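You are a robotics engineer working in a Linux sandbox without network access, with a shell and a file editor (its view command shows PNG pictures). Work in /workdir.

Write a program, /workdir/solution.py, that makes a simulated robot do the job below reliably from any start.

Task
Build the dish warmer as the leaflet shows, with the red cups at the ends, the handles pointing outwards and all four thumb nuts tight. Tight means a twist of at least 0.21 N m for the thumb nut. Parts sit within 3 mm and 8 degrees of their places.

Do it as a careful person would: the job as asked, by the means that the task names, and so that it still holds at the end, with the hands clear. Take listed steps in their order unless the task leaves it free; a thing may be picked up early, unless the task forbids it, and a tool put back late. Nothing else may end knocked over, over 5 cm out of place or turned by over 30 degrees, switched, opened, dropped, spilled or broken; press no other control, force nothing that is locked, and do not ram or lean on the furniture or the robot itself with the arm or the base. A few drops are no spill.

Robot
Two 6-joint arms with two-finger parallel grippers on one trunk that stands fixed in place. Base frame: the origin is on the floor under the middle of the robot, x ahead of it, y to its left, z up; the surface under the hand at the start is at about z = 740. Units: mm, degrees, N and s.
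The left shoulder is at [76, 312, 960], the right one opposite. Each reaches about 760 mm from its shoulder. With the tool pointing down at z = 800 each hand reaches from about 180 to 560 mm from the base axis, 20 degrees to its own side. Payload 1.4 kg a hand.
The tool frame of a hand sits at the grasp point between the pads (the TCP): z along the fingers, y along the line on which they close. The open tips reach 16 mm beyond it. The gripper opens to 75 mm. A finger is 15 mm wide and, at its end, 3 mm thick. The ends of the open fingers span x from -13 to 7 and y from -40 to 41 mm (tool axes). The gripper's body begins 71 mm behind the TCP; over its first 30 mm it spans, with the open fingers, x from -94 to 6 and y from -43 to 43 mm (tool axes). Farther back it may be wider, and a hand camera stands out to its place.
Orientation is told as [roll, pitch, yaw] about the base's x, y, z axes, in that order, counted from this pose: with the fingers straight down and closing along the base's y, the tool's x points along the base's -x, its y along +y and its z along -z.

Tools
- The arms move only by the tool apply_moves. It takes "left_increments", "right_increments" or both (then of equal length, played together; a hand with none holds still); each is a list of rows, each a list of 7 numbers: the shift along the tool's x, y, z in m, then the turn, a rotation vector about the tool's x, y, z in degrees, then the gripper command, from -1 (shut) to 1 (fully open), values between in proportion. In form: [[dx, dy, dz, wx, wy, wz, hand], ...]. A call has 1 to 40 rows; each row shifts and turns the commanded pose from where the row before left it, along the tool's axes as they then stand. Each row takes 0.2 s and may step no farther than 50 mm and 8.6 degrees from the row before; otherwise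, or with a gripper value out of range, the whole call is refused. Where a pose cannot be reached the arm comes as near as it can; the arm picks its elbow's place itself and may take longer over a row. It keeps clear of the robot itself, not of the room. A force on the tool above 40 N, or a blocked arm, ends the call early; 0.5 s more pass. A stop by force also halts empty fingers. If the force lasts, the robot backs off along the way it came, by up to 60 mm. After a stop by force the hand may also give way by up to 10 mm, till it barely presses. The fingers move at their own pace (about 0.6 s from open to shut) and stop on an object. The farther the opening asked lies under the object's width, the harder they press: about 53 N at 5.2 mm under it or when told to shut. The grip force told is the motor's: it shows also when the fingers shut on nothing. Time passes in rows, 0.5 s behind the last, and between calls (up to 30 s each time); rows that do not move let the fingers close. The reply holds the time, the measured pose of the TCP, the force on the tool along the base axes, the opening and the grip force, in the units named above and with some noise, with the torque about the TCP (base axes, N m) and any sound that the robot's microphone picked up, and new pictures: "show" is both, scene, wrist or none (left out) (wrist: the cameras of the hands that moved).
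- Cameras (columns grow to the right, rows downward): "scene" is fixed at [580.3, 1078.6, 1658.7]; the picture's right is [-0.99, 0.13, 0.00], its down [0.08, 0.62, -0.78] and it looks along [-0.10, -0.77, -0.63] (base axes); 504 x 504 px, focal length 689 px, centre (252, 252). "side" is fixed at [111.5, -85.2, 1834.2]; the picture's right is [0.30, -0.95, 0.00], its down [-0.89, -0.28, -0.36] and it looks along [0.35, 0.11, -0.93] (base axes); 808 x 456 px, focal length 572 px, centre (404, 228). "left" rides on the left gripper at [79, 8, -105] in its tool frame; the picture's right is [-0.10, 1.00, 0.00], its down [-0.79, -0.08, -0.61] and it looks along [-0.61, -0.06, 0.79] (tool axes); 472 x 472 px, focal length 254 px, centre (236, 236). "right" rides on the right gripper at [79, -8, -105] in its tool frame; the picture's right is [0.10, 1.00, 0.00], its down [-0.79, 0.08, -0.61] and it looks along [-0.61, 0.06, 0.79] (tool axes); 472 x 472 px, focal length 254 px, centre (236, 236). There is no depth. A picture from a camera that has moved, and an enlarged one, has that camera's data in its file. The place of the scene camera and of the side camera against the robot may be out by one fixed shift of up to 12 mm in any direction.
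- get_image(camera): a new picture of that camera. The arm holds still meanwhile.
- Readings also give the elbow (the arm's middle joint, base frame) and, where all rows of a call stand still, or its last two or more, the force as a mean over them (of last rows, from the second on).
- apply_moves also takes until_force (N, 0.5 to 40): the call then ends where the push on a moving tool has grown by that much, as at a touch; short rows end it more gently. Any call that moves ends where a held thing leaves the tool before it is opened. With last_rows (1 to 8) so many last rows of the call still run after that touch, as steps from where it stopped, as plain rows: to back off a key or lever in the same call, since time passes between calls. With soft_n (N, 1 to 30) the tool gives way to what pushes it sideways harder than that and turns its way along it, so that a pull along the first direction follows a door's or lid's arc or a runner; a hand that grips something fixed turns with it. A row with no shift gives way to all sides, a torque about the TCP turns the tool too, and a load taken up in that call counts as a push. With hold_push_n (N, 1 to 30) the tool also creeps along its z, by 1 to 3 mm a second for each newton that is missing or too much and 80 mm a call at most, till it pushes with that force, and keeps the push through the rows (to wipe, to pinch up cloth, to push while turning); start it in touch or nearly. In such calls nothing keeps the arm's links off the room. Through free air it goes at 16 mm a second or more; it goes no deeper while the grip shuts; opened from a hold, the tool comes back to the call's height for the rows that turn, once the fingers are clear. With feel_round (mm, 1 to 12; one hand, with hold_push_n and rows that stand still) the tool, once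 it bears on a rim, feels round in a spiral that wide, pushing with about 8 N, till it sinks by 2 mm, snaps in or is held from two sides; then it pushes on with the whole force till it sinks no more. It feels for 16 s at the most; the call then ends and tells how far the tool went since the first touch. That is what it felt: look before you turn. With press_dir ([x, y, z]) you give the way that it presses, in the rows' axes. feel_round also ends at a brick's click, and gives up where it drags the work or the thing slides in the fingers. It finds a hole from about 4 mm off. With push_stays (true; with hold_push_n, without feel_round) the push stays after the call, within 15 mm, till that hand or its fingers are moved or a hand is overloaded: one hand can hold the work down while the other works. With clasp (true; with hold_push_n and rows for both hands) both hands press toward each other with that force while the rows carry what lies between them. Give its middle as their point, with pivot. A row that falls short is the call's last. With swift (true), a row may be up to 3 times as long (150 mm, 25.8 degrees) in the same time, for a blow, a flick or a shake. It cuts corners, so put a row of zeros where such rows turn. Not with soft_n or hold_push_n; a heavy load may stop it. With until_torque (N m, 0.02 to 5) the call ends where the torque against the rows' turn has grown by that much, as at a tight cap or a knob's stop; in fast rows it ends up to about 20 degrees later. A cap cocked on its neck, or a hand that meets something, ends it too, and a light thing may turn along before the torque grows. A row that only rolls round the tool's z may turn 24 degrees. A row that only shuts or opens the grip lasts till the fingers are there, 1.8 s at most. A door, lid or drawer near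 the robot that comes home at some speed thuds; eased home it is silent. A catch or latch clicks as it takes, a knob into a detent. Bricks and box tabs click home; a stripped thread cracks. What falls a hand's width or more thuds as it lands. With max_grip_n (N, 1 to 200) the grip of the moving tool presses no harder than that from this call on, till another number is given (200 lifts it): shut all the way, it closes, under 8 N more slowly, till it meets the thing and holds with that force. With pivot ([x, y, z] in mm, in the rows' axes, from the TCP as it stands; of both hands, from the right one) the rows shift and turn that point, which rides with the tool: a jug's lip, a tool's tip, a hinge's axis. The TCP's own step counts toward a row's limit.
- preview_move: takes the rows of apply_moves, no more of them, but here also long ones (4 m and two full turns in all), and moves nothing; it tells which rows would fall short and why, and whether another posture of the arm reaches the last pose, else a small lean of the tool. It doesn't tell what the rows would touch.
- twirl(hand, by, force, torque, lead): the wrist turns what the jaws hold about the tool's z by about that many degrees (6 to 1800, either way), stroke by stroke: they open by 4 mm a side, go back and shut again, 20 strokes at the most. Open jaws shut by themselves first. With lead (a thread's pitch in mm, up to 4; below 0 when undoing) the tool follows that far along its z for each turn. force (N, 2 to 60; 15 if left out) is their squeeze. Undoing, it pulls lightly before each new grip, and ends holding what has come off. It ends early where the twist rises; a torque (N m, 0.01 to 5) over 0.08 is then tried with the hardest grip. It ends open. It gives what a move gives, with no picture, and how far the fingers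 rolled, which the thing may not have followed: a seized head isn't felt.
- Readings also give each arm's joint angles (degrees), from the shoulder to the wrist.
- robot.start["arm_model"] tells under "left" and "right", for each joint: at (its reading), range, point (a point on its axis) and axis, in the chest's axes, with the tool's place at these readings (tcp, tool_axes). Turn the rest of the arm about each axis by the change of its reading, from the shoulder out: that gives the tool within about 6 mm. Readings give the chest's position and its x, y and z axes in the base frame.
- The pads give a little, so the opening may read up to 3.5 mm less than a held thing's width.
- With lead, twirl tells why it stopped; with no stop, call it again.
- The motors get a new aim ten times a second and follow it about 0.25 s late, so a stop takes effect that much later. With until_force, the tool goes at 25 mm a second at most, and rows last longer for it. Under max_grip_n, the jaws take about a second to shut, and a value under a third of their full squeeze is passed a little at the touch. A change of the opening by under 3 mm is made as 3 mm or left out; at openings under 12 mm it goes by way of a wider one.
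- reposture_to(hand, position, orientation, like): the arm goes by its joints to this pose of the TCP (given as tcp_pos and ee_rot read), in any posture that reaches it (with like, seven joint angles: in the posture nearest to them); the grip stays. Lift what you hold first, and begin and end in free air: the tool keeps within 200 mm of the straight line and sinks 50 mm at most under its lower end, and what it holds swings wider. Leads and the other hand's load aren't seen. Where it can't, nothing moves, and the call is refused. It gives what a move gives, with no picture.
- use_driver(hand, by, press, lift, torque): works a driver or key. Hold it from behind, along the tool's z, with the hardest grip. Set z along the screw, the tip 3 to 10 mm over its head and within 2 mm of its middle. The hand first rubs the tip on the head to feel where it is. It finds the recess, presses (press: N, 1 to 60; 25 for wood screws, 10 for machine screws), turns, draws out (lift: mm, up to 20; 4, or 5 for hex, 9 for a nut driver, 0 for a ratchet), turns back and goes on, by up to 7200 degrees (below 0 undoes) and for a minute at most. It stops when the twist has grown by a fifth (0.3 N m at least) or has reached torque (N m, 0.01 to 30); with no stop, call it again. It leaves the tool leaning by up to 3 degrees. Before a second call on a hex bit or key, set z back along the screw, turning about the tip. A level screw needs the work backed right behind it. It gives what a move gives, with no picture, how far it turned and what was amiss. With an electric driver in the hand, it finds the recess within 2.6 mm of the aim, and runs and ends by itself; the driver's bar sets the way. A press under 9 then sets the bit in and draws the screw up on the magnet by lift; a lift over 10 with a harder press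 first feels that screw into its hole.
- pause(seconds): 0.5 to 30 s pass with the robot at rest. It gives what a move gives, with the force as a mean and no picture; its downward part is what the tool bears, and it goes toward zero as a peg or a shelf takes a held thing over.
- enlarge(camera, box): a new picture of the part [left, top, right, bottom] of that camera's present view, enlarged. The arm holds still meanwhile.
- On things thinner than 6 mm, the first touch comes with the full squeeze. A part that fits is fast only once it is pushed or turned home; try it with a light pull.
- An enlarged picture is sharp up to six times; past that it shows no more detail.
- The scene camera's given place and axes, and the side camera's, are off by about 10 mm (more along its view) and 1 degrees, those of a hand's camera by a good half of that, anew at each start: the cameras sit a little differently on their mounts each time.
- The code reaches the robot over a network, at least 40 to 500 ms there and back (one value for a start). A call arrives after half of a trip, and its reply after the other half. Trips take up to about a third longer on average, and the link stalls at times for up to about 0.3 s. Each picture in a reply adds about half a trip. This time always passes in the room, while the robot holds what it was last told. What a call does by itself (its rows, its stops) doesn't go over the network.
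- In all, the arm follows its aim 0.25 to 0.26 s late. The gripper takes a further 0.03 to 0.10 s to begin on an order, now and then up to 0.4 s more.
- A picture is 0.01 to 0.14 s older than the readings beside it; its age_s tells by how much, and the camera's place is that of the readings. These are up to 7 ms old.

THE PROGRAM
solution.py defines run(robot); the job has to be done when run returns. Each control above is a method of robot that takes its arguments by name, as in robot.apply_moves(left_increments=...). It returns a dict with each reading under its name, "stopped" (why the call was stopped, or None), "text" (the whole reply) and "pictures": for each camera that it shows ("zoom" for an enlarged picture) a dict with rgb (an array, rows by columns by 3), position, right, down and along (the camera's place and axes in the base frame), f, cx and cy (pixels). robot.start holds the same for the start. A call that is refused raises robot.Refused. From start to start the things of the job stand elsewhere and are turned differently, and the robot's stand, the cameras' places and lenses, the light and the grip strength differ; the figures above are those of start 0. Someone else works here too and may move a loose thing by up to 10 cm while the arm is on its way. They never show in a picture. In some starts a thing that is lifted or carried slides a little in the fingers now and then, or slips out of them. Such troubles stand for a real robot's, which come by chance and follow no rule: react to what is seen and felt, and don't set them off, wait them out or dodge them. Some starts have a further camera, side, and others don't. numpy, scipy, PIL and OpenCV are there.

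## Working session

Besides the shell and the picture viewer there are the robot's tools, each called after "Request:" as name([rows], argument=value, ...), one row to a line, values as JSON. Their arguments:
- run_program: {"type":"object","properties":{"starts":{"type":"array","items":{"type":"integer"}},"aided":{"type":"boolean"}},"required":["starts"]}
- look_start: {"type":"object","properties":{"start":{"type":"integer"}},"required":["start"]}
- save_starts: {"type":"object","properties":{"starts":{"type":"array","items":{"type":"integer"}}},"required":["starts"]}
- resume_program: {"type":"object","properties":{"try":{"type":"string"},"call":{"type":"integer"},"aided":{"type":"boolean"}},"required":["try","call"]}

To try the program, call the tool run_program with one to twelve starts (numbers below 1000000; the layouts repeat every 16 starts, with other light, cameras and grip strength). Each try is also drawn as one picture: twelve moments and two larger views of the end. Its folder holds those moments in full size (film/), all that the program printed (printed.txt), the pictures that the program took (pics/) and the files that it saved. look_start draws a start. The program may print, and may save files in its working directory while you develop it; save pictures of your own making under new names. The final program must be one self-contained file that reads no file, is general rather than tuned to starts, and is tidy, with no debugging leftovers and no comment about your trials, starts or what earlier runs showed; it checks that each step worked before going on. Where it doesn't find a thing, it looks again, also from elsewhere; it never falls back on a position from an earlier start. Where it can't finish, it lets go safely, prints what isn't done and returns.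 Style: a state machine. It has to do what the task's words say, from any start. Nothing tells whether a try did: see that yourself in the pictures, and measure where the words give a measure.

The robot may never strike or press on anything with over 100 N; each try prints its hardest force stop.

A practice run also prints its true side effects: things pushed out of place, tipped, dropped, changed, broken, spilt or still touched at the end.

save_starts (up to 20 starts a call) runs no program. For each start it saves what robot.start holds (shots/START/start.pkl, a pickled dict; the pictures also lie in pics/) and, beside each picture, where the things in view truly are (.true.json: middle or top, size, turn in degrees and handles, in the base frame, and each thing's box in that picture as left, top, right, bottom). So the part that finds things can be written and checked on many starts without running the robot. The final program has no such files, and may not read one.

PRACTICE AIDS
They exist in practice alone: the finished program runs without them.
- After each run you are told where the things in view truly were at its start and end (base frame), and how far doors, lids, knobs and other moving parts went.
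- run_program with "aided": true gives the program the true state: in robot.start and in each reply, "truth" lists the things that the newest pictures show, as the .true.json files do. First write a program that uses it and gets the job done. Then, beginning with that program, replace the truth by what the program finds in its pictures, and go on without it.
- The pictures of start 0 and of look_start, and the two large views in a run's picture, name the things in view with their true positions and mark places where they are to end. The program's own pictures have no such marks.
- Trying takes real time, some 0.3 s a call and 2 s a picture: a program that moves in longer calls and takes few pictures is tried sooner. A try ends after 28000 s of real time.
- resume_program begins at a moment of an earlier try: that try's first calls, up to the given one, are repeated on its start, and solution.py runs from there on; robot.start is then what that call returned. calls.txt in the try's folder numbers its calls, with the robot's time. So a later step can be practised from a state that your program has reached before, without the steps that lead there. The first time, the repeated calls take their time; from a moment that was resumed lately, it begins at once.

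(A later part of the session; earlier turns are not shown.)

```bash
cd /workdir; cat dev/src/40_arm.py dev/src/50_move.py
```

```text
# ---------------------------------------------------------------- the arms

STIFFNESS = np.array([1.4, 1.4, 1.4, 0.7, 0.2, 0.2])    # of the joints, in N m a degree


class Setback(Exception):
    """A step has not gone as it was meant to."""


class Stopped(Setback):
    """The robot has ended a move early."""


class Chain:
    """An arm's kinematics as its motors read them: yaw, three pitches, wrist yaw and roll."""

    def __init__(self, model, chest):
        real = [0, 1, 3, 4, 5, 6]
        self.zero, self.limits = np.array(model["at"])[real], np.array(model["range"])[real]
        self.axes = unit(np.array(model["axis"])[real])
        self.points = np.array(model["point"])[real] + chest
        axes = Rotation.from_matrix(np.array(model["tool_axes"]).T).as_matrix()
        self.tool = pose(np.add(model["tcp"], chest), axes)
        if self.axes[5] @ axes[:, 2] < 0:    # in both arms, the roll counts the way that a nut tightens
            self.axes[5], self.zero[5], self.limits[5] = -self.axes[5], -self.zero[5], -self.limits[5, ::-1]
        self.wrist = self.points[4] + self.axes[4] * (self.axes[4] @ (self.points[5] - self.points[4]))
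        self.stretched = self.inverse(shifted(self.tool, 2000 * X))[2]

    def forward(self, joints):
        out = np.eye(4)
        for k, (axis, point) in enumerate(zip(self.axes, self.points)):
            turn = rot(np.multiply.outer(joints[..., k] - self.zero[k], axis))
            out = out @ pose(point - turn @ point, turn)
        return out @ self.tool

    def inverse(self, tool):
        """Joint angles with the elbow up; it stays a little bent where the pose is out of reach."""
        def about(axis, a, b):
            flat = np.sum(a * b, -1) - np.sum(a * axis, -1) * np.sum(b * axis, -1)
            return np.degrees(np.arctan2(np.sum(np.cross(a, b) * axis, -1), flat))

        def turned(axis, degrees):
            return rot(np.multiply.outer(degrees, axis))

        def flat(v):
            return v - np.multiply.outer(v @ pitch, pitch)

        yaw, pitch, _, _, swivel, roll = self.axes
        foot, shoulder, elbow, cuff = self.points[:4]
        moved = tool @ inv(self.tool)
        wrist = place(moved, self.wrist) - foot
        q1 = about(yaw, self.wrist - foot, wrist)
        back = turned(yaw, -q1)
        rotation, wrist = back @ moved[..., :3, :3], (back @ wrist[..., None])[..., 0] + foot
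        side = np.cross(swivel, roll) @ pitch
        q5 = np.degrees(np.arcsin(np.clip(rotation @ roll @ pitch, -1, 1))
                        - np.arcsin(roll @ pitch)) * np.sign(side)
        total = about(pitch, turned(swivel, q5) @ roll, rotation @ roll)
        rest = turned(swivel, -q5) @ turned(pitch, -total) @ rotation
        q6 = about(roll, swivel, rest @ swivel)
        reach = flat(wrist - turned(pitch, total) @ (self.wrist - cuff) - shoulder)
        upper, lower = flat(elbow - shoulder), flat(cuff - elbow)
        cosine = (np.sum(reach ** 2, -1) - upper @ upper - lower @ lower) / (
            2 * np.linalg.norm(upper) * np.linalg.norm(lower))
        bend = about(pitch, upper, lower)
        q3 = np.sign(bend) * np.degrees(np.arccos(np.clip(cosine, -1, 0.994))) - bend
        q2 = about(pitch, upper + turned(pitch, q3) @ lower, reach)
        return wrap(np.stack([q1, q2, q3, total - q2 - q3, q5, q6], -1) + self.zero)


def read_pose(reply, hand):
    turn = Rotation.from_euler("xyz", reply[hand + "_ee_rot"], degrees=True).as_matrix()
    return pose(reply[hand + "_tcp_pos"], turn @ DOWN)


def read_camera(picture):
    axes = np.array([picture[name] for name in ("right", "down", "along")]).T
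    return pose(picture["position"], Rotation.from_matrix(axes).as_matrix())


def lead(joints, way):
    """How far the command has to lead each joint before it follows this way against its friction."""
    stretch = np.sin(joints[..., 1:2] * RAD) * np.eye(6)[1]
    return ([0, -0.05, -0.2, -0.03, 0, 0] - 0.4 * stretch
            + way * ([0.24, 0.88, 0.9, 0.74, 0.87, 0.8] + 0.92 * stretch))


class Arm:
    """One arm: where it is read to be, where it is told to be, and where it truly is."""

    def __init__(self, hand, start):
        self.hand, self.side = hand, 1 if hand == "left" else -1
        self.chain = Chain(start["arm_model"][hand], np.array(start["chest position"]))
        self.picture = start["pictures"][hand]
        self.given_mount = inv(read_pose(start, hand)) @ read_camera(self.picture)
        self.errors = np.zeros(18)    # joint offsets, then steps of the arm's stand and camera
        self.load, self.burden = None, 0.0    # the thing in the hand, and the weight borne
        self.mishaps = []                     # poses of the tool at which something has failed
        self.read(start)
        self.command, self.jaws = self.joints, self.opening

    def read(self, reply):
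        joints = self.chain.inverse(read_pose(reply, self.hand))
        if self.load:
            self.load.move(self.tool_at(joints) @ inv(self.tool))
        self.joints = joints
        self.posture = list(reply[self.hand + "_joint angles"])
        self.opening = reply[self.hand + "_grip_width"]
        self.twist = reply[self.hand + "_wrist_torque"][2]

    def stand(self, errors):
        foot = pose(self.chain.points[0])
        return nudged(foot, errors[6:12]) @ inv(foot)

    def tool_at(self, joints, errors=None):
        errors = self.errors if errors is None else errors
        return self.stand(errors) @ self.chain.forward(joints + errors[:6])

    def camera_at(self, joints, errors):
        return self.tool_at(joints, errors) @ nudged(self.given_mount, errors[12:])

    @property
    def tool(self):
        return self.tool_at(self.joints)

    @property
    def mount(self):
        return nudged(self.given_mount, self.errors[12:])

    def joints_for(self, tool):
        return self.chain.inverse(inv(self.stand(self.errors)) @ tool) - self.errors[:6]

    def room(self, joints):
        """Degrees left to a joint's limit, or to a stretched or folded elbow; negative if none."""
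        low, high = self.chain.limits.T + [[3, 3, 0, 3, 12, 3], [-3, -3, -36, -3, -12, -3]]
        low[2] = self.chain.stretched + 6 - min(self.errors[2], 0)
        return np.minimum((joints - low) / [1, 1, 3, 1, 1, 1], high - joints).min(-1)

    def sag(self, joints):
        """How far the burden bends the joints at each of these postures."""
        rise = self.chain.forward(joints[..., None, :] + 0.01 * np.eye(6))[..., 2, 3]
        lever = (rise - self.chain.forward(joints)[..., None, 2, 3]) / (0.01 * RAD) / 1000
        return self.burden * lever / STIFFNESS

    def paced(self, path):
        """Postures along a finely given path, as far apart as one row may take them."""
        tools = self.chain.forward(path)
        steps = gap(tools[:-1], tools[1:])
        rows = np.maximum(np.linalg.norm(steps[:, :3], axis=1) / (28 if self.load else 42),
                          np.linalg.norm(steps[:, 3:], axis=1) / 7.5)
        reached = np.r_[0, rows.cumsum()]
        share = np.linspace(0, reached[-1], int(reached[-1]) + 2)[1:]
        return np.column_stack([np.interp(share, reached, joint) for joint in path.T])

    def commands(self, path):
        """The joint commands that take the arm along a path in spite of its friction."""
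        path = np.vstack([self.joints, path])
        steps = np.diff(path, axis=0)
        ways = np.sign(steps) * (abs(steps) > 0.02) * (np.ptp(path, axis=0) > 0.08)
        for k in range(1, len(ways)):
            ways[k] = np.where(ways[k] == 0, ways[k - 1], ways[k])
        self.way = ways[-1]  #dev
        return path + self.sag(path) + lead(path, np.vstack([ways[0], ways]))

    def rows(self, track):
        """Joint commands as the rows of a move."""
        tools = self.chain.forward(track)
        steps = inv(tools[:-1]) @ tools[1:]
        grip = np.full(len(steps), np.clip(self.jaws / 37.5 - 1, -1, 1))
        return np.c_[steps[:, :3, 3] / 1000, rotvec(steps[:, :3, :3]), grip]


class Rig:
    """Sends the arms' moves to the robot and takes the pictures of the hand cameras."""

    def __init__(self, robot):
        self.robot = robot
        self.arms = {hand: Arm(hand, robot.start) for hand in HANDS}

    def call(self, name, **arguments):
        reply = getattr(self.robot, name)(**arguments)
        called(self, name, arguments, reply)  #dev
        for arm in self.arms.values():
            if arm.hand + "_tcp_pos" in reply:
                arm.read(reply)
            if reply["stopped"] and arm.hand + "_increments" in arguments:
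                arm.command = arm.joints
        for arm in self.arms.values():
            if arm.load and arm.opening < 4:
                raise Setback(f"the {arm.load.kind.name} has slipped out of the hand")
        return reply

    def anchor(self, arm):
        """Makes the robot's own command known again; the hand has to be in free air."""
        tool = arm.chain.forward(arm.joints)
        turn = Rotation.from_matrix(tool[:3, :3] @ DOWN).as_euler("xyz", degrees=True)
        arm.command = arm.joints
        self.call("reposture_to", hand=arm.hand, position=tool[:3, 3].tolist(),
                  orientation=turn.tolist(), like=arm.posture)

    def play(self, commands, rest=0, **options):
        """Runs the arms' joint commands together."""
        length = max(len(c) for c in commands.values())
        tracks = {arm: np.vstack([arm.command, c, np.tile(c[-1], (length - len(c) + rest, 1))])
                  for arm, c in commands.items()}
        turn = 25.5 if options.get("swift") else 8.5
        while True:
            rows = {arm: arm.rows(track) for arm, track in tracks.items()}
            long = np.flatnonzero(np.any([
                (np.linalg.norm(r[:, :3], axis=1) > 0.049) | (np.linalg.norm(r[:, 3:6], axis=1) > turn)
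                for r in rows.values()], 0))
            if not len(long):
                break
            tracks = {arm: np.insert(t, long + 1, (t[long] + t[long + 1]) / 2, 0)
                      for arm, t in tracks.items()}
        for first in range(0, len(next(iter(rows.values()))), 40):
            reply = self.call("apply_moves", **options, **{
                arm.hand + "_increments": r[first:first + 40].tolist() for arm, r in rows.items()})
            if reply["stopped"] or "out of reach" in reply["text"]:
                for arm in tracks:
                    arm.command = arm.joints
                raise Stopped(reply["stopped"] or "an arm has fallen short of its way")
        for arm, track in tracks.items():
            arm.command = track[-1]

    def follow(self, paths, free=True, **options):
        """Takes the arms along paths of joint angles; free says that they touch nothing."""
        before = {arm: arm.joints for arm in paths}  #dev
        paths = {arm: path.clip(*(arm.chain.limits + [2, -2]).T) for arm, path in paths.items()}
        self.play({arm: arm.commands(path) for arm, path in paths.items()}, 2, **options)
        for arm in paths:
            log('   ', arm.hand, len(paths[arm]), 'free' if free else 'touch', 'miss', gap(arm.tool_at(paths[arm][-1]), arm.tool), 'lead', arm.command - arm.joints, 'F', self.last[arm.hand + '_contact_force'], 'w', arm.opening)  #dev
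            record(arm, before[arm], paths[arm], free)  #dev
            if free and not close(arm.tool, arm.tool_at(paths[arm][-1]), 18, 4):
                raise Setback("an arm has not got where it was sent")

    def glide(self, goals, pace=14.0, free=True):
        """Takes the tools in step along straight lines, each through its list of poses."""
        paths, tools = {arm: [] for arm in goals}, {arm: arm.tool for arm in goals}
        for stage in zip(*goals.values()):
            steps = np.array([gap(tools[arm], goal) for arm, goal in zip(goals, stage)])
            count = int(max(np.linalg.norm(steps[:, :3], axis=1).max() / pace,
                            np.linalg.norm(steps[:, 3:], axis=1).max() / 5)) + 1
            for arm, step, goal in zip(goals, steps, stage):
                line = nudged(tools[arm], np.outer(np.arange(1, count + 1) / count, step))
                paths[arm] += list(arm.joints_for(line))
                tools[arm] = goal
        self.follow({arm: np.array(path) for arm, path in paths.items()}, free)

    def home_in(self, goals):
        """Takes the tools to poses close by, making up for what they fall short; says if they got there."""
        more = dict.fromkeys(goals, ORIGIN)
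        for allowed in (2.2, 2.7, 3.5, 5):
            self.glide({arm: [shifted(goal, more[arm])] for arm, goal in goals.items()}, 6, free=False)
            misses = {arm: gap(arm.tool, goal)[:3] for arm, goal in goals.items()}
            if all(np.linalg.norm(miss @ arm.tool[:3, :3] * [1, 0.6, 1]) < allowed
                   for arm, miss in misses.items()):
                return True
            more = {arm: np.clip(more[arm] + 0.4 * misses[arm], -6, 6) for arm in goals}
        return False

    def jaws(self, openings, relax=False, squeeze=200):
        """Opens or shuts the hands; relax takes off whatever the arms press with."""
        if relax:
            self.play({arm: arm.joints[None] + lead(arm.joints, 0) for arm in openings})
        for arm, opening in openings.items():
            arm.jaws = opening
        self.play({arm: arm.command[None] for arm in openings}, 1, max_grip_n=squeeze)

    def look(self, arm, points=None, margin=0.0, box=None):
        """A view of the hand's camera, enlarged round the points or to a box if given."""
        camera = arm.tool @ arm.mount
        if points is not None:
            view = View(arm.picture, camera)
            pixels = view.project(points)
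            depth = np.linalg.norm(points - view.eye, axis=1).min()
            half = np.clip(np.ptp(pixels, axis=0).max() / 2 + margin * view.f / depth, 75, 236)
            middle = np.clip((pixels.min(0) + pixels.max(0)) / 2, half, view.size - half)
            box = np.r_[middle - half, middle + half]
        if box is None:
            picture = self.call("get_image", camera=arm.hand)["pictures"][arm.hand]
        else:
            box = [int(round(edge)) for edge in box]
            picture = self.call("enlarge", camera=arm.hand, box=box)["pictures"]["zoom"]
        return View(picture, camera, hand_screens(arm.opening) @ inv(arm.tool))


# ---------------------------------------------------------------- free paths and viewpoints

SKY = 75.0    # no loose part stands higher than this over the table

# What the arms keep clear of: the robot's own stand and shoulders, and the leaflet.
WALLS = np.array([hull(corners((-200, -440, 0), (180, 440, 860))),
                  hull(corners((-200, -400, 0), (125, 400, 1400))), LEAFLET])


def free_path(arm, goal, solids):
    """Postures from here to the goal, raised in the middle as far as it takes."""
    share = np.linspace(0, 1, 31)
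    floor = hull(corners((-500, -1000, 0), (1200, 1000, TABLE + SKY - 25)))
    solids = np.concatenate([solids, floor[None]])
    best = None
    for lift in (0, 4, 9, 15, 22, 30, 40):
        bump = lift * np.sin(np.pi * share) ** 0.6
        path = arm.joints + np.outer(share, goal - arm.joints) + np.outer(bump, [0, -1, 0.4, 0, 0, 0])
        tools = arm.tool_at(path)
        room = hand_clearance(tools, max(arm.opening, arm.jaws), solids, 30)
        if arm.load:
            skin = place(tools @ inv(arm.tool), arm.load.skin)
            room = np.minimum(room, clearance(skin, 0, solids, 30).min(-1))
        wanted = np.minimum(30, np.minimum(room[0] + 150 * share, room[-1] + 150 * (1 - share)))
        spare = (room - wanted).min()
        if best is None or spare > best[0]:
            best = spare, path
        if spare > -2:
            break
    return arm.paced(best[1])


def viewpoints(arm, target, distances, elevations, lowest):
    """Many postures from which the hand's camera has the target in the free part of its view."""
    count = 6000
    azimuth, rise = RANDOM.uniform(0, 360, count), RANDOM.uniform(*elevations, count)
    camera = spin(azimuth) @ spin(-90 - rise, X) @ spin(RANDOM.uniform(-180, 180, count))
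    camera = shifted(camera, target)
    camera = camera @ pose(np.outer(-RANDOM.uniform(*distances, count), Z)) @ spin(-22, X)
    tools = camera @ inv(arm.mount)
    joints = arm.joints_for(tools)
    tcp = tools[:, :3, 3]
    good = (arm.room(joints) > 5) & (tools[:, 2, 2] < -0.6) & (tcp[:, 2] > TABLE + lowest)
    good &= tcp[:, 1] * arm.side > -120
    return joints[good][hand_clearance(tools[good], 0, WALLS, 20) > 15]


def varied(postures, count, known):
    """Some of the postures that differ most from one another and from the known ones."""
    chosen = list(known)
    for _ in range(min(count, len(postures))):
        apart = np.linalg.norm((postures[:, None] - chosen) * [1, 1, 1, 1, 1, 0.5], axis=2).min(1)
        chosen.append(postures[apart.argmax()])
    return sorted(chosen[len(known):], key=lambda joints: joints[5])
```

```bash
cd /workdir; cat dev/src/60_plan.py; cat dev/src/20_shape.py
```

```text
# ---------------------------------------------------------------- choosing grasps

SPARE = 14.0      # by how much the fingers open wider than the thing they go for
LOOSE = 8.0       # by how much they open to let it go
TOO_RISKY = 0.6


@dataclass
class Grasps:
    """Poses of the tool in the frame of a thing, with their sites, widths and risks of failing."""
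    frames: np.ndarray
    sites: np.ndarray
    widths: np.ndarray
    risks: np.ndarray


@lru_cache(maxsize=None)
def grasps_of(kind):
    rows = []
    signs, pitches = (1,) if kind.round else (1, -1), every(15 if kind is BASE else 7.5)
    for (index, site), sign, pitch in itertools.product(enumerate(kind.sites), signs, pitches):
        axis, start = sign * site.axis, X if site.axis[2] else -Z
        turn = rot(pitch * axis) @ np.c_[np.cross(axis, start), axis, start]
        tip = 7.0 if abs(turn[2, 2]) > 0.9 else 4.5
        depths = [d for d in (-2, -0.5, 1, 3, 5, 8, 14, 22) if site.height / 2 - 25 < d < site.height - 4]
        for depth in depths[-5:] if site.height else [None]:
            point, risk = site.point, 0.0
            if depth is not None:
                point = point - np.sign(turn[2, 2]) * (site.height / 2 - depth) * Z
                risk = np.exp(-(depth + tip) / 2.5)
            off_centre = 0 if kind.weight else np.linalg.norm(point) / 1500
            rows.append((pose(point - (16 - tip) * turn[:, 2], turn), index, site.width, risk + off_centre))
    return Grasps(*map(np.array, zip(*rows)))


def backed_off(tools):
    """Where the hand waits and looks before it goes down to these poses."""
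    return shifted(tools, 22 * Z + 45 * unit(Z - tools[..., :3, 2]))


def stage_risk(arm, tools, openings, solids, scale):
    """The risk of running out of reach or of touching something; scale is the likely error."""
    room = arm.room(arm.joints_for(tools))
    risk = np.where(room > 0, 0.1 * np.exp(-np.maximum(room, 0) / 4), np.inf)
    able = np.isfinite(risk)
    if able.any():
        clear = hand_clearance(tools[able], openings[able], solids, 4 * scale)
        risk[able] += np.where(clear > 0, 0.3 * (np.exp(-np.maximum(clear, 0) / scale) - np.exp(-4)), np.inf)
    return risk


def risks_of(arm, tools, openings, solids, rises, wanted=True):
    """The risk of coming down to each tool pose from these heights, or from backed off."""
    lean = angle(tools[..., :3, 2], -Z)
    risk = np.where(wanted & (lean < 56), 0.04 * (lean / 45) ** 2, np.inf)
    for mishap in arm.mishaps:
        near = np.linalg.norm(tools[..., :3, 3] - mishap[:3, 3], axis=-1) < 30
        risk += 0.2 * near * np.exp(2 * (np.sum(tools[..., :3, :3] * mishap[:3, :3], (-1, -2)) - 3))
    openings = np.broadcast_to(np.minimum(openings, 75), risk.shape)
    for rise in rises:
        live = np.isfinite(risk)
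        if live.any():
            raised = backed_off(tools[live]) if rise is None else shifted(tools[live], rise * Z)
            risk[live] += stage_risk(arm, raised, openings[live], solids, 1.5 if rise == 0 else 2.5)
    return risk


def screened(eyes, targets, solids):
    """How far the solids get in the way of the sight from each eye to its target, from 0 to 1."""
    share = np.linspace(0.15, 0.8, 7)
    line = eyes[:, None] + share[:, None] * (targets - eyes)[:, None]
    return np.minimum(-clearance(line, 24 * share, solids, 0).min(-1) / 9, 1)


def sight_risk(arm, tools, solids):
    """The risk that the hand's camera misses the held thing or what lies under it."""
    cameras = tools @ arm.mount
    foot = tools[:, :3, 3] * [1, 1, 0] + (TABLE + PLATE) * Z
    aside = angle(foot - cameras[:, :3, 3], cameras[:, :3, 2])
    return (0.1 * screened(cameras[:, :3, 3], place(tools, 12 * Z), solids)
            + 0.15 * np.clip((aside - 34) / 10, 0, 1))


def blind_risk(arm, tools, opening, marks):
    """The risk that the hand hides too many of the marks from its own camera."""
    view, local = View(arm.picture, arm.mount), place(inv(tools), marks).reshape(-1, 3)
    seen = view.inside(view.project(local), 10) & ~hidden(local, view.eye, hand_screens(opening))
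    return np.maximum(0.25 - seen.reshape(len(tools), -1).mean(1), 0)


def best_of_alike(risk, tools):
    """For each grasp its least risk over the like poses of the thing, and the tool's pose for it."""
    return risk.min(0), tools[risk.argmin(0), np.arange(risk.shape[1])]


def pick_risks(arm, thing, solids, wanted=True):
    grasps = grasps_of(thing.kind)
    tools = thing.kind.alike(thing.frame)[:, None] @ grasps.frames
    around = solids if thing.kind.round else np.concatenate([solids, thing.solids])
    risk = risks_of(arm, tools, grasps.widths + SPARE, around, (0, 9, 24, None), wanted)
    risk = np.maximum(risk, risks_of(arm, tools, grasps.widths, solids, (0,), np.isfinite(risk)))
    live = np.isfinite(risk)
    if live.any():
        eyes = place(backed_off(tools[live]), arm.mount[:3, 3])
        risk[live] += 0.15 * screened(eyes, thing.frame[:3, 3], solids)
    return best_of_alike(risk + grasps.risks, tools)


def put_risks(arm, kind, frame, entry, solids, wanted=True, marks=None):
    grasps = grasps_of(kind)
    tools = kind.alike(frame)[:, None] @ grasps.frames
    rises = sorted({0, 9, max(9, entry / 2), entry + 25})
    risk = risks_of(arm, tools, grasps.widths + LOOSE, solids, rises, wanted)
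    live = np.isfinite(risk)
    if live.any():
        hovering = shifted(tools[live], entry * Z)
        risk[live] += sight_risk(arm, hovering, solids)
        if marks is not None:
            risk[live] += blind_risk(arm, hovering, kind.sites[0].width, marks)
    return best_of_alike(risk, tools)


def seat_risks(arm, seat, base, solids):
    frame = shifted(base.frame @ seat.frame, seat.drop * Z)
    rim = BASE.shape.edges[:, :3][BASE.shape.edges[:, 12] > 0][::4]
    marks = place(base.frame, rim[np.linalg.norm((rim - seat.frame[:3, 3])[:, :2], axis=1) < 130])
    return put_risks(arm, seat.kind, frame, seat.entry - seat.drop, solids, marks=marks)


@dataclass
class Plan:
    """One hand takes a thing and puts it in its seat, or down where it is better to take."""
    risk: float
    arm: Arm
    thing: Thing
    width: float
    pick: np.ndarray
    put: np.ndarray
    rest: np.ndarray = None    # where the thing is set down, if it does not go to its seat


def join(arm, thing, picks, puts, more, rest=None):
    risk = picks[0] + puts[0]
    k = risk.argmin()
    return Plan(risk[k] + more, arm, thing, grasps_of(thing.kind).widths[k], picks[1][k], puts[1][k], rest)


def free_spots(kind, solids, near):
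    """Some places on the bare table to set a thing down, the handiest first."""
    spots = np.array([(x, y, TABLE) for x in range(255, 481, 15) for y in range(-390, 391, 15)], float)
    size = np.hypot(*np.ptp(kind.shape.skin, axis=0)[:2]) / 2 if kind is HANDLE else 28
    room = clearance(spots + 4 * Z, size, solids, 60, -np.inf)
    cost = np.where(room > 12, np.linalg.norm(spots - near, axis=1) - 3 * room - spots[:, 0], np.inf)
    chosen = []
    while np.isfinite(cost.min()) and len(chosen) < 5:
        chosen.append(spots[cost.argmin()])
        cost[np.linalg.norm(spots - chosen[-1], axis=1) < 70] = np.inf
    return chosen


def stagings(kind, solids, near):
    """Poses in which a thing may be set down on the table."""
    spots = free_spots(kind, solids, near)
    for tilt, spot in itertools.product(kind.stands, spots):
        for turn in [0] if kind.round and not tilt else every(45):
            yield kind.on_table(shifted(spin(turn) @ spin(tilt, X), spot))


def plan_part(arms, things, seat, base, solids_without, detour):
    """The safest way to get one of the things into the seat, or its first step if it takes up to three."""
    solids = solids_without(things[0] if len(things) == 1 else None)
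    puts = {arm: seat_risks(arm, seat, base, solids) for arm in arms}
    picks = {(arm, thing): pick_risks(arm, thing, solids_without(thing))
             for arm in arms for thing in things}
    best = min((join(arm, thing, pick, puts[arm], max(0, 0.7 - thing.merit))
                for (arm, thing), pick in picks.items()), key=lambda plan: plan.risk)
    if best.risk < 0.2 + detour:
        return best
    onward = {arm: puts[arm][0] for arm in arms}    # the risk that is left for each grasp
    for good_enough in (0.45, 0.9):
        ahead = dict(onward)
        for frame in stagings(seat.kind, solids, place(base.frame, seat.frame[:3, 3] * [1, 1, 0])):
            staged = Thing(seat.kind, seat.kind.righted(frame))
            later = detour + min(
                (pick_risks(arm, staged, solids, np.isfinite(ahead[arm]))[0] + ahead[arm]).min()
                for arm in arms) / 2
            for arm in arms if later < best.risk else ():
                down = put_risks(arm, seat.kind, frame, 0, solids)
                onward[arm] = np.minimum(onward[arm], down[0] + later)
                best = min([best] + [join(arm, thing, picks[arm, thing], down, later, frame)
                                     for thing in things], key=lambda plan: plan.risk)
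            if best.risk < good_enough:
                return best
        if best.risk < 0.9:
            break
    return best


def plan_aside(arms, thing, solids, taken):
    """The safest way to set a thing down clear of the solids that are to take its place."""
    picks = {arm: pick_risks(arm, thing, solids) for arm in arms}
    solids = np.concatenate([solids, taken])
    plans = [join(arm, thing, picks[arm], put_risks(arm, thing.kind, frame, 0, solids), 0.002 * k, frame)
             for k, frame in enumerate(stagings(thing.kind, solids, thing.frame[:3, 3])) for arm in arms]
    return min(plans, key=lambda plan: plan.risk)


def plan_down(arm, solids):
    """The safest way to set down what the hand holds, as it holds it."""
    kind, grasp = arm.load.kind, inv(arm.load.frame) @ arm.tool
    frames = np.concatenate([kind.alike(frame) for frame in stagings(kind, solids, arm.tool[:3, 3])])
    risk = risks_of(arm, frames @ grasp, arm.opening + LOOSE, solids, (3, 25))
    best = (risk + angle(frames[:, :3, 2], Z) / 1000).argmin()
    return Plan(risk[best], arm, arm.load, arm.opening, arm.tool, frames[best] @ grasp, frames[best])


def arc_over(arm, nut, press=0.0):
    """Postures a degree apart in which the hand holds a nut from above, in the way that it tightens."""
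    joints = arm.joints_for(pose(nut + (13.5 - press) * Z, rot(np.outer(every(1), Z)) @ DOWN))
    joints = joints[np.argsort(joints[:, 5])]
    return max(np.split(joints, np.flatnonzero(arm.room(joints) <= 0)), key=len)[1:]


def underside(thing):
    """Points all over the bottom of the box round a thing, in its frame."""
    low, high = thing.kind.shape.skin.min(0), thing.kind.shape.skin.max(0)
    return np.array([(x, y, low[2]) for x in np.linspace(low[0], high[0], 23)
                     for y in np.linspace(low[1], high[1], 9)])


def between(start, end, count):
    return nudged(start, np.outer(np.linspace(0, 1, count), gap(start, end)))


def plan_hold(arms, thing, route, solids):
    """The least risk with which one hand or both take a thing along a route, and their grasps."""
    grasps, risks = grasps_of(thing.kind), []
    for arm in arms:
        risk = risks_of(arm, thing.frame @ grasps.frames, grasps.widths + SPARE,
                        np.concatenate([solids, thing.solids]), (0, 9, 24, None)) + grasps.risks
        later = risks_of(arm, route[:, None] @ grasps.frames, grasps.widths + LOOSE, solids, (0,),
                         np.isfinite(risk))
        last = risks_of(arm, route[-1] @ grasps.frames, grasps.widths + LOOSE, solids, (45,),
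                        np.isfinite(risk))
        risks.append(risk + later.max(0) + last / 2)
    if len(arms) == 1:
        return risks[0].min(), {arms[0]: grasps.frames[risks[0].argmin()]}
    best = np.inf, None
    for sites in itertools.permutations(range(len(thing.kind.sites)), 2):
        a, b = (thing.kind.sites[k].point[:2] for k in sites)
        if np.linalg.norm(a - b) > 200:
            lopsided = abs(a[0] * b[1] - a[1] * b[0]) / np.linalg.norm(a - b) * thing.kind.weight / 1000
            chosen = [np.where(grasps.sites == k, risk, np.inf) for k, risk in zip(sites, risks)]
            risk = sum(r.min() for r in chosen) + 3 * lopsided
            if risk < best[0]:
                frames = [grasps.frames[r.argmin()] for r in chosen]
                if hands_apart(route @ frames[0], route @ frames[1]):
                    best = risk, dict(zip(arms, frames))
    return best


def hands_apart(left, right):
    """Whether the hands keep clear of each other and the arms stay uncrossed."""
    balls = hand_balls()[:24]
    apart = np.linalg.norm(place(left, balls[:, :3])[:, None] - place(right, balls[:, :3])[:, :, None], axis=-1)
    return (apart - balls[:, 3] - balls[:, 3:4]).min() > 30 and (left - right)[:, 1, 3].min() > 0


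def plan_shift(arms, thing, goals, solids):
    """A route to one of the goals, or part of the way there; two hands carry the thing, one drags it."""
    points, best = underside(thing), (np.inf, None, None)

    def room(frames):
        return clearance(place(frames, points), 0, solids, 40, -np.inf).min(-1)

    goals, costs = map(np.array, zip(*goals))
    costs = costs + 0.5 * np.exp(-room(shifted(goals, 4 * Z)) / 10)
    sides = np.sign(np.array([gap(thing.frame, goal)[5] for goal in goals]))
    for share in (1, 0.6, 0.35):
        for goal in [goals[np.where(sides == side, costs, np.inf).argmin()] for side in set(sides)]:
            goal = nudged(thing.frame, share * gap(thing.frame, goal))
            for height in (8, 40, 75) if len(arms) > 1 else (3,):
                route = shifted(between(thing.frame, goal, 9), height * Z)
                needed = min(8, room(route[:1])[0] - 1)
                if room(shifted(route, -4 * Z)).min() > needed - 4 and room(shifted(goal[None], 4 * Z)) > 4:
                    route = np.concatenate([route, goal[None]])
                    risk, holds = plan_hold(arms, thing, route, solids)
                    best = min(best, (risk + height / 400, holds, route), key=lambda plan: plan[0])
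                    break
        if best[0] < 2 * TOO_RISKY:
            break
    return best

# ---------------------------------------------------------------- shapes

PLANES = 14
NOTHING = np.zeros((0, PLANES, 4))


def hull(points):
    """The convex solid round the points, as rows [n, d] with n.x + d <= 0 inside."""
    planes = np.unique(ConvexHull(points).equations.round(5) + 0.0, axis=0)
    return np.resize(planes, (PLANES, 4))


def corners(low, high):
    return np.array(list(itertools.product(*zip(low, high))), float)


def disc(radius, z, count=12):
    turn = np.arange(count) * 2 * np.pi / count
    return np.c_[radius * np.cos(turn), radius * np.sin(turn), np.full(count, z)]


def clearance(points, radii, solids, enough, floor=TABLE):
    """How far each ball stays from the solids and the table, counted up to enough."""
    radii = np.broadcast_to(radii, points.shape[:-1])
    out = np.minimum(points[..., 2] - radii - floor, enough).ravel()
    balls = np.c_[points.reshape(-1, 3), radii.ravel()].astype(np.float32)
    box = np.c_[corners(balls[:, :3].min(0), balls[:, :3].max(0)), np.ones(8)]
    apart = (solids @ box.T > enough + radii.max()).all(2).any(1)
    for solid in solids[~apart].astype(np.float32):
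        near, close, far = np.arange(len(balls)), balls, -np.inf
        for plane in solid[np.argsort(-solid[:, :3] @ balls[0, :3] - solid[:, 3])]:
            far = np.maximum(far, close @ np.append(plane[:3], np.float32(-1)) + plane[3])
            keep = far < enough
            near, close, far = near[keep], close[keep], far[keep]
            if not len(near):
                break
        out[near] = np.minimum(out[near], far)
    return out.reshape(radii.shape)


def hidden(points, eye, solids, shrink=0.0):
    """Whether a solid stands between the eye and each of the points."""
    if not len(solids) or not len(points):
        return np.zeros(len(points), bool)
    ends = solids @ np.c_[np.vstack([eye, corners(points.min(0), points.max(0))]), np.ones(9)].T
    planes = solids[~(ends > 0).all(2).any(1)].reshape(-1, 4)
    if not len(planes):
        return np.zeros(len(points), bool)
    at_point = (points @ planes[:, :3].T + planes[:, 3] + shrink).reshape(len(points), -1, PLANES)
    slope = (planes[:, :3] @ eye + planes[:, 3] + shrink).reshape(-1, PLANES) - at_point
    cut = -at_point / np.where(slope == 0, 1e-9, slope)
    enter = np.where(slope < 0, cut, 0).max(-1)
    leave = np.where(slope >= 0, cut, 1).min(-1)
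    return ((leave - enter) * np.linalg.norm(eye - points, axis=1)[:, None] > 1.5).any(-1)


class Shape:
    """A rigid thing: the edges that a camera sees of it and the convex solids that it fills."""

    def __init__(self, pitch, tolerance=0.1):
        self.pitch, self.tolerance = pitch, tolerance
        self.grazing = 0.12               # the sine of the flattest angle under which a face shows
        self.edges = np.zeros((0, 15))    # point, tangent, both faces, bevel, shading, weight
        self.flanks = np.zeros((0, 6))    # point on an upright axis, radius, its slope, weight
        self.solids = NOTHING
        self.skin = np.zeros((0, 3))      # the corners of the solids
        self.core = np.zeros((0, 3))      # points well inside them

    def _stations(self, length):
        count = max(1, round(length / self.pitch))
        return (np.arange(count) + 0.5) / count

    def edge(self, points, tangent, face, other, bevel=0.0, shading=0, weight=1.0):
        """Shading is 1 where the first face looks brighter than the other, -1 where darker."""
        columns = [np.broadcast_to(v, points.shape) for v in (points, tangent, face, other)]
        rest = np.tile([bevel, shading, weight], (len(points), 1))
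        self.edges = np.vstack([self.edges, np.hstack(columns + [rest])])

    def line(self, start, end, face, other, **looks):
        start, way = np.array(start, float), np.subtract(end, start)
        self.edge(start + np.outer(self._stations(np.linalg.norm(way)), way), unit(way),
                  face, other, **looks)

    def circle(self, centre, radius, face, other, **looks):
        """The faces are given by their outward and upward parts."""
        out = disc(1, 0, max(12, len(self._stations(2 * np.pi * radius))))
        self.edge(centre + radius * out, np.cross(Z, out), unit(face[0] * out + face[1] * Z),
                  unit(other[0] * out + other[1] * Z), **looks)

    def flank(self, foot, radius, top, top_radius, weight=1.0):
        """The smooth side of an upright cone or cylinder."""
        height = top - foot[2]
        self.flanks = np.vstack([self.flanks] + [
            [*(foot + s * height * Z), radius + s * (top_radius - radius),
             (top_radius - radius) / height, weight] for s in self._stations(height)])

    def solid(self, points):
        self.solids = np.concatenate([self.solids, hull(points)[None]])
        self.skin = np.vstack([self.skin, points])
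        middle = np.mean(points, 0)
        self.core = np.vstack([self.core, middle, middle + 0.75 * (points - middle)])

    def drum(self, centre, radius, low, high, top_radius=None):
        self.solid(np.vstack([disc(radius, low), disc(top_radius or radius, high)]) + centre)

    def bar(self, low, high, bevel, along=(0, 1, 2), **looks):
        """A box, with its edges along the given axes."""
        self.solid(corners(low, high))
        for axis in along:
            b, c = (axis + 1) % 3, (axis + 2) % 3
            for sb, sc in itertools.product((-1, 1), repeat=2):
                start = np.array(low, float)
                start[b], start[c] = (high if sb > 0 else low)[b], (high if sc > 0 else low)[c]
                end = start.copy()
                start[axis], end[axis] = low[axis] + bevel, high[axis] - bevel
                self.line(start, end, sb * np.eye(3)[b], sc * np.eye(3)[c], bevel=bevel, **looks)

    def carrying(self, things):
        """This shape, in sight of which the things stand upright where their frames say."""
        shape = copy(self)
        for thing in things:
            edges, flanks = thing.kind.shape.edges.copy(), thing.kind.shape.flanks.copy()
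            edges[:, :12] = edges[:, :12] @ np.kron(np.eye(4), thing.frame[:3, :3].T)
            edges[:, :3] += thing.frame[:3, 3]
            flanks[:, :3] += thing.frame[:3, 3]
            shape.edges, shape.flanks = np.vstack([shape.edges, edges]), np.vstack([shape.flanks, flanks])
            shape.solids = np.concatenate([shape.solids, thing.solids])
        return shape

    @cached_property
    def patches(self):
        """Points on the surface, a little way in from its edges, and their normals."""
        point, a, b = self.edges[:, :3], self.edges[:, 6:9], self.edges[:, 9:12]
        inset, cosine = 1.6 + self.edges[:, 12:13], np.sum(a * b, 1, keepdims=True)
        crease = cosine[:, 0] < 0.9
        out = disc(1, 0)
        flank = self.flanks[:, None, :3] + self.flanks[:, None, 3:4] * out
        return (np.vstack([(point + inset * unit(cosine * a - b))[crease],
                           (point + inset * unit(cosine * b - a))[crease], *flank]),
                np.vstack([a[crease], b[crease], np.tile(out, (len(flank), 1))]))

    def solids_at(self, frame):
        return self.solids @ inv(frame)

    def outline(self, frame, eye):
        """Points, tangents, brighter sides and weights (0 if turned away) of all the edges."""
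        eye = place(inv(frame), eye)
        point, tangent, a, b = (self.edges[:, k:k + 3] for k in range(0, 12, 3))
        bevel, shading, weight = self.edges[:, 12:13], self.edges[:, 13:14], self.edges[:, 14]
        core = point - bevel * (a + b)
        sight = unit(eye - core)
        fa, fb = np.sum(a * sight, 1), np.sum(b * sight, 1)
        crease = (fa > 0) & (fb > 0)
        normal = unit(np.where(crease[:, None], a + b, abs(fb)[:, None] * a + abs(fa)[:, None] * b))
        point = core + bevel * normal
        side = np.cross(tangent, sight)
        first = np.where(fa > 0, np.sum(side * (np.sum(a * b, 1)[:, None] * a - b), 1),
                         np.sum(side * b, 1))
        bright = shading * np.sign(first)[:, None] * side
        weight = weight * (np.maximum(fa, fb) > self.grazing) * np.where(
            crease, (np.minimum(fa, fb) > 0.06) / (1 + bevel[:, 0] ** 2), 1)

        centre, radius, slope = self.flanks[:, :3], self.flanks[:, 3], self.flanks[:, 4]
        away = eye - centre
        cosine = (radius + slope * away[:, 2]) / np.maximum(np.hypot(away[:, 0], away[:, 1]), 1e-6)
        turn = np.arctan2(away[:, 1], away[:, 0]) + np.outer([1, -1], np.arccos(cosine.clip(-1, 1)))
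        out = np.stack([np.cos(turn), np.sin(turn), 0 * turn], -1)
        point = np.vstack([point, *(centre + radius[:, None] * out)])
        tangent = np.vstack([tangent, *unit(slope[:, None] * out + Z)])
        bright = np.vstack([bright, *(0 * out)])
        length = np.minimum(1, 2 * np.hypot(*unit(away)[:, :2].T))
        weight = np.r_[weight, np.tile(self.flanks[:, 5] * length * (abs(cosine) < 0.95), 2)]
        rotation = frame[:3, :3].T
        return place(frame, point), tangent @ rotation, bright @ rotation, weight
```

```bash
cd /workdir; cat dev/devlog.py; cat dev/st.py; cat dev/dry.py; cat dev/build.sh; cat dev/fits.py; ls runs | tail -20
```

```text
# ---- dev only: logging, pictures, checkpoints
import pickle, time, sys, os, types
np.set_printoptions(precision=2, suppress=True, linewidth=250)
LOG = open('log.txt', 'w', buffering=1); SHOTS = open('shots.pkl', 'wb'); TEXT = open('text.txt', 'w', buffering=1); DEV = dict(calls=0, shots=0, time=0)
def log(*a): print(*['%.2f' % x if isinstance(x, float) else x for x in a], file=LOG)
def keep(view, **k):
    return dict(rgb=cv2.imencode('.png', view.rgb)[1], f=view.f, cx=view.centre[0] + .5, cy=view.centre[1] + .5, camera=view.camera, screens=view.screens, **k)
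def shot(view, kind=None, frame=None, screens=NOTHING, tag=''):
    pickle.dump(keep(view, kind=kind and kind.name, frame=frame, more=screens.astype(np.float32), tag=tag, call=DEV['calls']), SHOTS); SHOTS.flush(); DEV['shots'] += 1
    return '#%d' % (DEV['shots'] - 1)
def called(rig, name, arguments, reply):
    DEV['calls'] += 1; DEV['time'] = reply.get('time', DEV['time'])
    if 'left_tcp_pos' in reply: rig.last = {k: v for k, v in reply.items() if k not in ('pictures', 'truth')}
    rest = [l for l in reply['text'].split('\n') if not l.startswith(('left_', 'right_', 'chest', 'time'))]
    if name not in ('enlarge', 'get_image'): TEXT.write('%d %s %s\n' % (DEV['calls'], name, rest))
    if name == 'twirl' or reply.get('stopped'): log('    !!', name, reply.get('stopped'), '|', ' '.join(l for l in reply['text'].split('\n') if not l.startswith(('left_', 'right_', 'chest', 'time')))[:400])
    for k in reply:
        if 'sound' in k or 'heard' in k: log('    !! sound', k, reply[k])
ALLKINDS = lambda: [BASE] + PARTS + BOARDS
class P(pickle.Pickler):
    def persistent_id(self, o):
        if isinstance(o, Kind): return 'K%d' % ALLKINDS().index(o)
        if isinstance(o, type) and globals().get(o.__name__) is o and o.__module__ == __name__: return 'C' + o.__name__
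        if o is DEV.get('robot'): return 'R'
        if o is DEV['robot'].Refused: return 'X'
        if isinstance(o, State): return 'S' + o.name
    def reducer_override(self, o):
        if not isinstance(o, type) and type(o).__module__ == __name__ and hasattr(o, '__dict__') and not callable(o):
            return object.__new__, (type(o),), {k: v for k, v in o.__dict__.items() if k not in ('views',)}
        return NotImplemented
class U(pickle.Unpickler):
    def persistent_load(self, p):
        return ALLKINDS()[int(p[1:])] if p[0] == 'K' else globals()[p[1:]] if p[0] == 'C' else State[p[1:]] if p[0] == 'S' else DEV['robot'].Refused if p == 'X' else DEV['robot']
def checkpoint(job, state):
    DEV['robot'] = job.rig.robot
    log('==', state.name, 'call', DEV['calls'], 't', DEV['time'], 'cpu', time.process_time())
    if state.name in ('CHOOSE', 'FIT', 'TIGHTEN', 'SURVEY'):
        with open('state%04d.pkl' % DEV['calls'], 'wb') as f: P(f).dump((job, state, DEV['calls']))
def resumed(robot):
    DEV['robot'] = robot
    if robot.start.get('time', 0) > 0.5:
        job, state, DEV['calls'] = U(open(open('/workdir/dev/resume.txt').read().strip(), 'rb')).load()
        mend(job)
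        for a in job.arms: a.posture = list(robot.start[a.hand + '_joint angles']) if a.hand + '_joint angles' in robot.start else getattr(a, 'posture', None)
        return job, state
    return Job(robot), State.CALIBRATE
MOVES = open('moves.pkl', 'wb')
def record(arm, before, path, free):
    pickle.dump(dict(hand=arm.hand, before=before, path=path, free=free, way=arm.way, command=arm.command, joints=arm.joints, sag=arm.sag(arm.joints), call=DEV['calls']), MOVES); MOVES.flush()
def mend(job):
    for a in job.arms: a.__dict__.setdefault('mishaps', [])
    for k in ('lost', 'origin'): job.__dict__.setdefault(k, None)
    job.__dict__.setdefault('onward', State.CHOOSE); job.__dict__.setdefault('relays', 0)
    for a in job.arms:
        c = a.chain
        if c.axes[5] @ c.tool[:3, 2] < 0:
            c.axes[5] *= -1; c.zero[5] *= -1
            for n in ('joints', 'command', 'errors'): v = getattr(a, n).copy(); v[5] *= -1; setattr(a, n, v)
        c.stretched = c.inverse(shifted(c.tool, 2000 * X))[2]
    job.troubles = Setback, DEV['robot'].Refused
    fresh = seats(); job.todo = fresh[len(fresh) - len(job.todo):]; job.filled = fresh[:len(job.filled)]
    return job
"""load a state pickle with the current dev build: exec(open('/workdir/dev/st.py').read()); job=state('036_start39',64)"""
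import os,sys
os.environ.setdefault('OMP_NUM_THREADS','1')
os.makedirs('/tmp/scratch',exist_ok=True); os.chdir('/tmp/scratch')
import glob
_src=''.join(open(f).read() for f in sorted(glob.glob('/workdir/dev/src/*.py')))
_src='\n'.join(l for l in _src.split('\n') if not l.endswith('#final'))+open('/workdir/dev/devlog.py').read()
open('/tmp/scratch/sol.py','w').write(_src)
exec(compile(_src,'/tmp/scratch/sol.py','exec'))
class Rb:
    class Refused(Exception): pass
DEV['robot']=Rb
def state(run,n):
    return mend(U(open('/workdir/runs/%s/state%04d.pkl'%(run,n),'rb')).load()[0])
def listing(job):
    print('base',job.base.frame[:3,3].round(),round(heading(job.base.frame)))
    for t in job.loose: print(' ',t.kind.name,round(t.merit,2),t.frame[:3,3].round(),'tilt',round(angle(t.frame[:3,2],Z)),'head',round(heading(t.frame)), t.frame[:3,2].round(2))
def topview(job,name='/tmp/v.png',extra=()):
    im=np.full((760,1500,3),255,np.uint8)
    def px(p): return np.c_[750-p[:,1],900-p[:,0]].astype(np.int32)
    for t,c in [(t,(90,90,90)) for t in [job.base,*job.seated(),*job.loose]]+[(t,(0,0,255)) for t in extra]:
        sk=t.skin; n=0
        for s in t.solids:
            d=(np.c_[sk,np.ones(len(sk))]@s.T).max(1); p=sk[d<0.01]
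            if len(p)>2: cv2.polylines(im,[cv2.convexHull(px(p))],True,c,1)
    for x in range(200,900,100): cv2.putText(im,str(x),(0,900-x),0,.4,(0,0,0))
    for y in range(-700,701,100): cv2.putText(im,str(y),(750-y,750),0,.4,(0,0,0))
    cv2.imwrite(name,im)
"""dry run of the planners from the state after the survey: dry.py RUN:CALL ..."""
exec(open('/workdir/dev/st.py').read())
def dry(job,verbose=True):
    out=[]; worst=0
    DEV['dry']=True
    class Took(Exception): pass
    def take(*a): raise Took
    job.take=take; job.park=lambda a:None; job.lost=None
    globals()['log']=lambda *a: out.append('grid %.2f'%a[1]) if a[0]=='  grid risk' else out.append('HAUL %s x%d %.2f (%.0f,%.0f,%.0f) h%.0f'%(a[1],a[2],a[3],a[4][0],a[4][1],a[5],a[7])) if a[0]=='  haul' else None
    try:
        for _ in range(60):
            st=job.choose()
            if st is State.DONE: return True,out
            seat=job.todo[0]
            if st is State.SHIFT: st=job.shift()
            if st is State.LIFT_GRID:
                try: job.lift_grid()
                except Took:
                    g=next(t for t in job.loose if t.kind is GRID); g.frame=job.base.frame@seat.frame
            if st is State.PICK:
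                p=job.plan; t=p.thing
                if p.risk>0.25 or p.rest is not None: out.append('%s %s %.2f %.0f/%.0f%s'%(t.kind.name,p.arm.hand[0],p.risk,angle(p.pick[:3,2],-Z),angle(p.put[:3,2],-Z),'' if p.rest is None else ' relay'))
                if p.rest is None: t.frame=job.base.frame@seat.frame
                else: t.frame=t.kind.righted(p.rest); job.relays+=1
                t.merit=.8
            if st is State.TIGHTEN:
                nut=next(t for t in job.loose if t.kind is NUT and seat.holds(t,job.base)); arm=job.arms[0 if nut.frame[1,3]>0 else 1]
                n=len(arc_over(arm,nut.frame[:3,3]))
                if n<200: out.append('arc %d'%n)
                job.next_seat(nut)
    except Setback as e: out.append('SETBACK %s %s'%(e,job.lost and (job.lost.frame[:3,3].round(),job.lost.frame[:3,2].round(1))))
    return False,out
if __name__=='__main__':
    for a in sys.argv[1:]:
        a=os.path.basename(a.rstrip('/')); run,_,n=a.partition(':')
        if not n:
            L=open('/workdir/runs/%s/log.txt'%run).read(); n=L.split('== CHOOSE call ')[1].split()[0]
        t0=time.time(); ok,out=dry(state(run,int(n)))
        print(run,'L%d'%(int(run.split('start')[1])%16),'OK' if ok else 'FAIL','%.0fs'%(time.time()-t0),'; '.join(out),flush=True)
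#!/bin/bash
# build.sh [stop] : dev build (with logging); build.sh final : the tidy program
cd /workdir
if [ "$1" = final ]; then cat dev/src/*.py | grep -v '#dev$' | sed 's/  #final$//' > solution.py
else (cat dev/src/*.py | grep -v '#final$'; cat dev/devlog.py; echo "DEV['stop'] = ${1:-99}"; [ -n "$2" ] && cat $2) > solution.py; fi
python3 -m py_compile solution.py && wc -l solution.py
import sys,re,glob
for run in sys.argv[1:]:
  for d in sorted(glob.glob('/workdir/runs/%s*'%run)):
    L=open(d+'/log.txt').read().split('\n'); print('=====',d[14:]); plan=''
    i=0
    while i<len(L):
        if L[i].startswith('  plan'): plan=L[i]
        if L[i].startswith('== LIFT_GRID'): plan='  plan grid'
        if L[i].startswith('== FIT'):
            j=i+1
            while not L[j].startswith('=='): j+=1
            seg=L[i:j]; k=j+1
            while k<len(L) and not L[k].startswith('=='): k+=1
            seen=[float(m.group(1)) for l in seg for m in [re.search(r'track base sup \S+ seen (\S+)',l)] if m]
            st=[l for l in seg if 'stuck' in l]
            sb=[l[:45] for l in L[i:k] if 'SETBACK' in l]
            m=re.match(r'  plan (.*?) (left|right) (\S+) direct .*lean (\S+) put (.*)',plan)
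            dn=[l.strip() for l in seg if l.startswith('    down')]
            print(i+1,m.groups() if m else plan,'seen %.2f'%(min(seen) if seen else -1),'stuck',len(st),*dn,*sb)
            i=j
        else: i+=1
036_start37
036_start38
036_start39
036_start40
036_start42
036_start43
037_start64
037_start65
037_start66
037_start68
037_start70
037_start72
037_start73
037_start76
038_start80
038_start81
038_start87
038_start88
038_start89
038_start92
```

```bash
cd /workdir; for r in runs/038_* runs/037_*; do echo == $r; grep -E "plan|offset|checked|SETBACK" $r/log.txt | awk '/plan thumb/{f=1} /plan (red|blue|tea|snuf|pill|hand)/{f=0} f{ if(/checked/){print prev; print $0} else if (/SETBACK/) print; if(/offset/) prev=$0}' | cut -c1-150; done 2>&1 | head -150
```

```text
== runs/038_start80
    offset [0.2  0.16 7.17] tilt 0.13
  checked thumb nut True [-0.07 -0.38  8.11 -0.05 -0.51  0.  ]
    offset [-1.29 11.78  8.85] tilt 2.09
  checked thumb nut True [13.91 -0.27  3.72 -6.87 30.46  0.  ]
SETBACK the thumb nut does not sit right
    offset [0.25 0.26 7.15] tilt 0.23
  checked thumb nut True [ 0.64  0.91  8.34  0.28  0.01 -0.  ]
    offset [-1.25 -1.62  5.4 ] tilt 0.09
  checked thumb nut True [-1.09 -0.21  6.81 -0.8  -0.83  0.  ]
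SETBACK the thumb nut does not get tight
    offset [-0.29  0.34  5.97] tilt 0.09
  checked thumb nut True [-0.98 -0.02  8.21 -0.31  0.44  0.  ]
== runs/038_start81
== runs/038_start87
SETBACK the thumb nut has slipped out of the hand
    offset [ 0.18 -0.07  6.79] tilt 0.47
  checked thumb nut True [ 0.18 -0.33  7.52 -0.21  0.12  0.  ]
    offset [ 0.08 -0.12  7.17] tilt 1.37
  checked thumb nut True [-0.73 -0.38  7.57 -0.02 -0.9  -0.  ]
SETBACK the thumb nut does not go into its seat
SETBACK the fingers have missed the thumb nut
SETBACK the thumb nut cannot be reached
    offset [-0.26 -0.38  7.15] tilt 0.44
  checked thumb nut True [-0.9   0.6   8.17  0.39  0.73 -0.  ]
    offset [0.28 0.07 7.06] tilt 0.32
  checked thumb nut True [ 1.29 -2.27  9.12 -0.45 -0.32 -0.  ]
== runs/038_start88
    offset [0.09 0.1  7.39] tilt 0.29
  checked thumb nut True [ 0.   -0.02  7.95 -0.11  0.13  0.  ]
SETBACK the base is not where it was
SETBACK the fingers have missed the thumb nut
    offset [-0.09  0.12  6.25] tilt 0.60
  checked thumb nut True [-0.03 -0.11  7.14  0.95  0.05 -0.  ]
    offset [-1.89  0.46  9.42] tilt 0.56
  checked thumb nut True [ 1.96  2.65 10.54 -0.16  1.56 -0.  ]
SETBACK the thumb nut does not sit right
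    offset [0.34 1.37 6.1 ] tilt 0.08
  checked thumb nut True [ 0.81 -0.66  7.56 -0.41  1.66 -0.  ]
== runs/038_start89
    offset [-0.49  0.65  9.08] tilt 0.53
  checked thumb nut True [ 0.04 -0.46  8.16  0.33  0.06  0.  ]
    offset [0.7  2.31 9.71] tilt 1.41
  checked thumb nut True [ 1.82 -1.09 11.82  0.93  1.27  0.  ]
SETBACK the thumb nut does not sit right
SETBACK an arm has not got where it was sent
    offset [-1.35  1.69  8.83] tilt 1.99
  checked thumb nut True [2.41 0.99 9.83 0.87 1.14 0.  ]
    offset [-0.13 -0.38  6.4 ] tilt 0.42
  checked thumb nut True [-0.68 -0.4   7.29 -1.37  0.34 -0.  ]
    offset [-0.19  0.53  5.42] tilt 0.06
  checked thumb nut True [-1.06  0.13  7.31 -0.27  0.6   0.  ]
SETBACK an arm has fallen short of its way
== runs/038_start92
    offset [-0.2  -1.17  6.35] tilt 0.48
  checked thumb nut True [ 1.12 -0.34  7.78  0.37  0.83  0.  ]
    offset [0.3  0.73 6.11] tilt 0.21
  checked thumb nut True [-0.17 -0.27  7.07 -0.46 -0.46 -0.  ]
SETBACK the thumb nut does not get tight
SETBACK the base is not where it was
    offset [ 0.17 -0.31  6.59] tilt 0.14
  checked thumb nut True [ 0.5  -0.02  7.55 -0.21 -0.17 -0.  ]
SETBACK the fingers do not get down round the thumb nut
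    offset [-1.02  0.16  8.22] tilt 0.48
  checked thumb nut True [ 0.49 -0.55  9.49  0.16 -0.04  0.  ]
== runs/037_start64
== runs/037_start65
== runs/037_start66
== runs/037_start68
== runs/037_start70
== runs/037_start72
== runs/037_start73
== runs/037_start76
```

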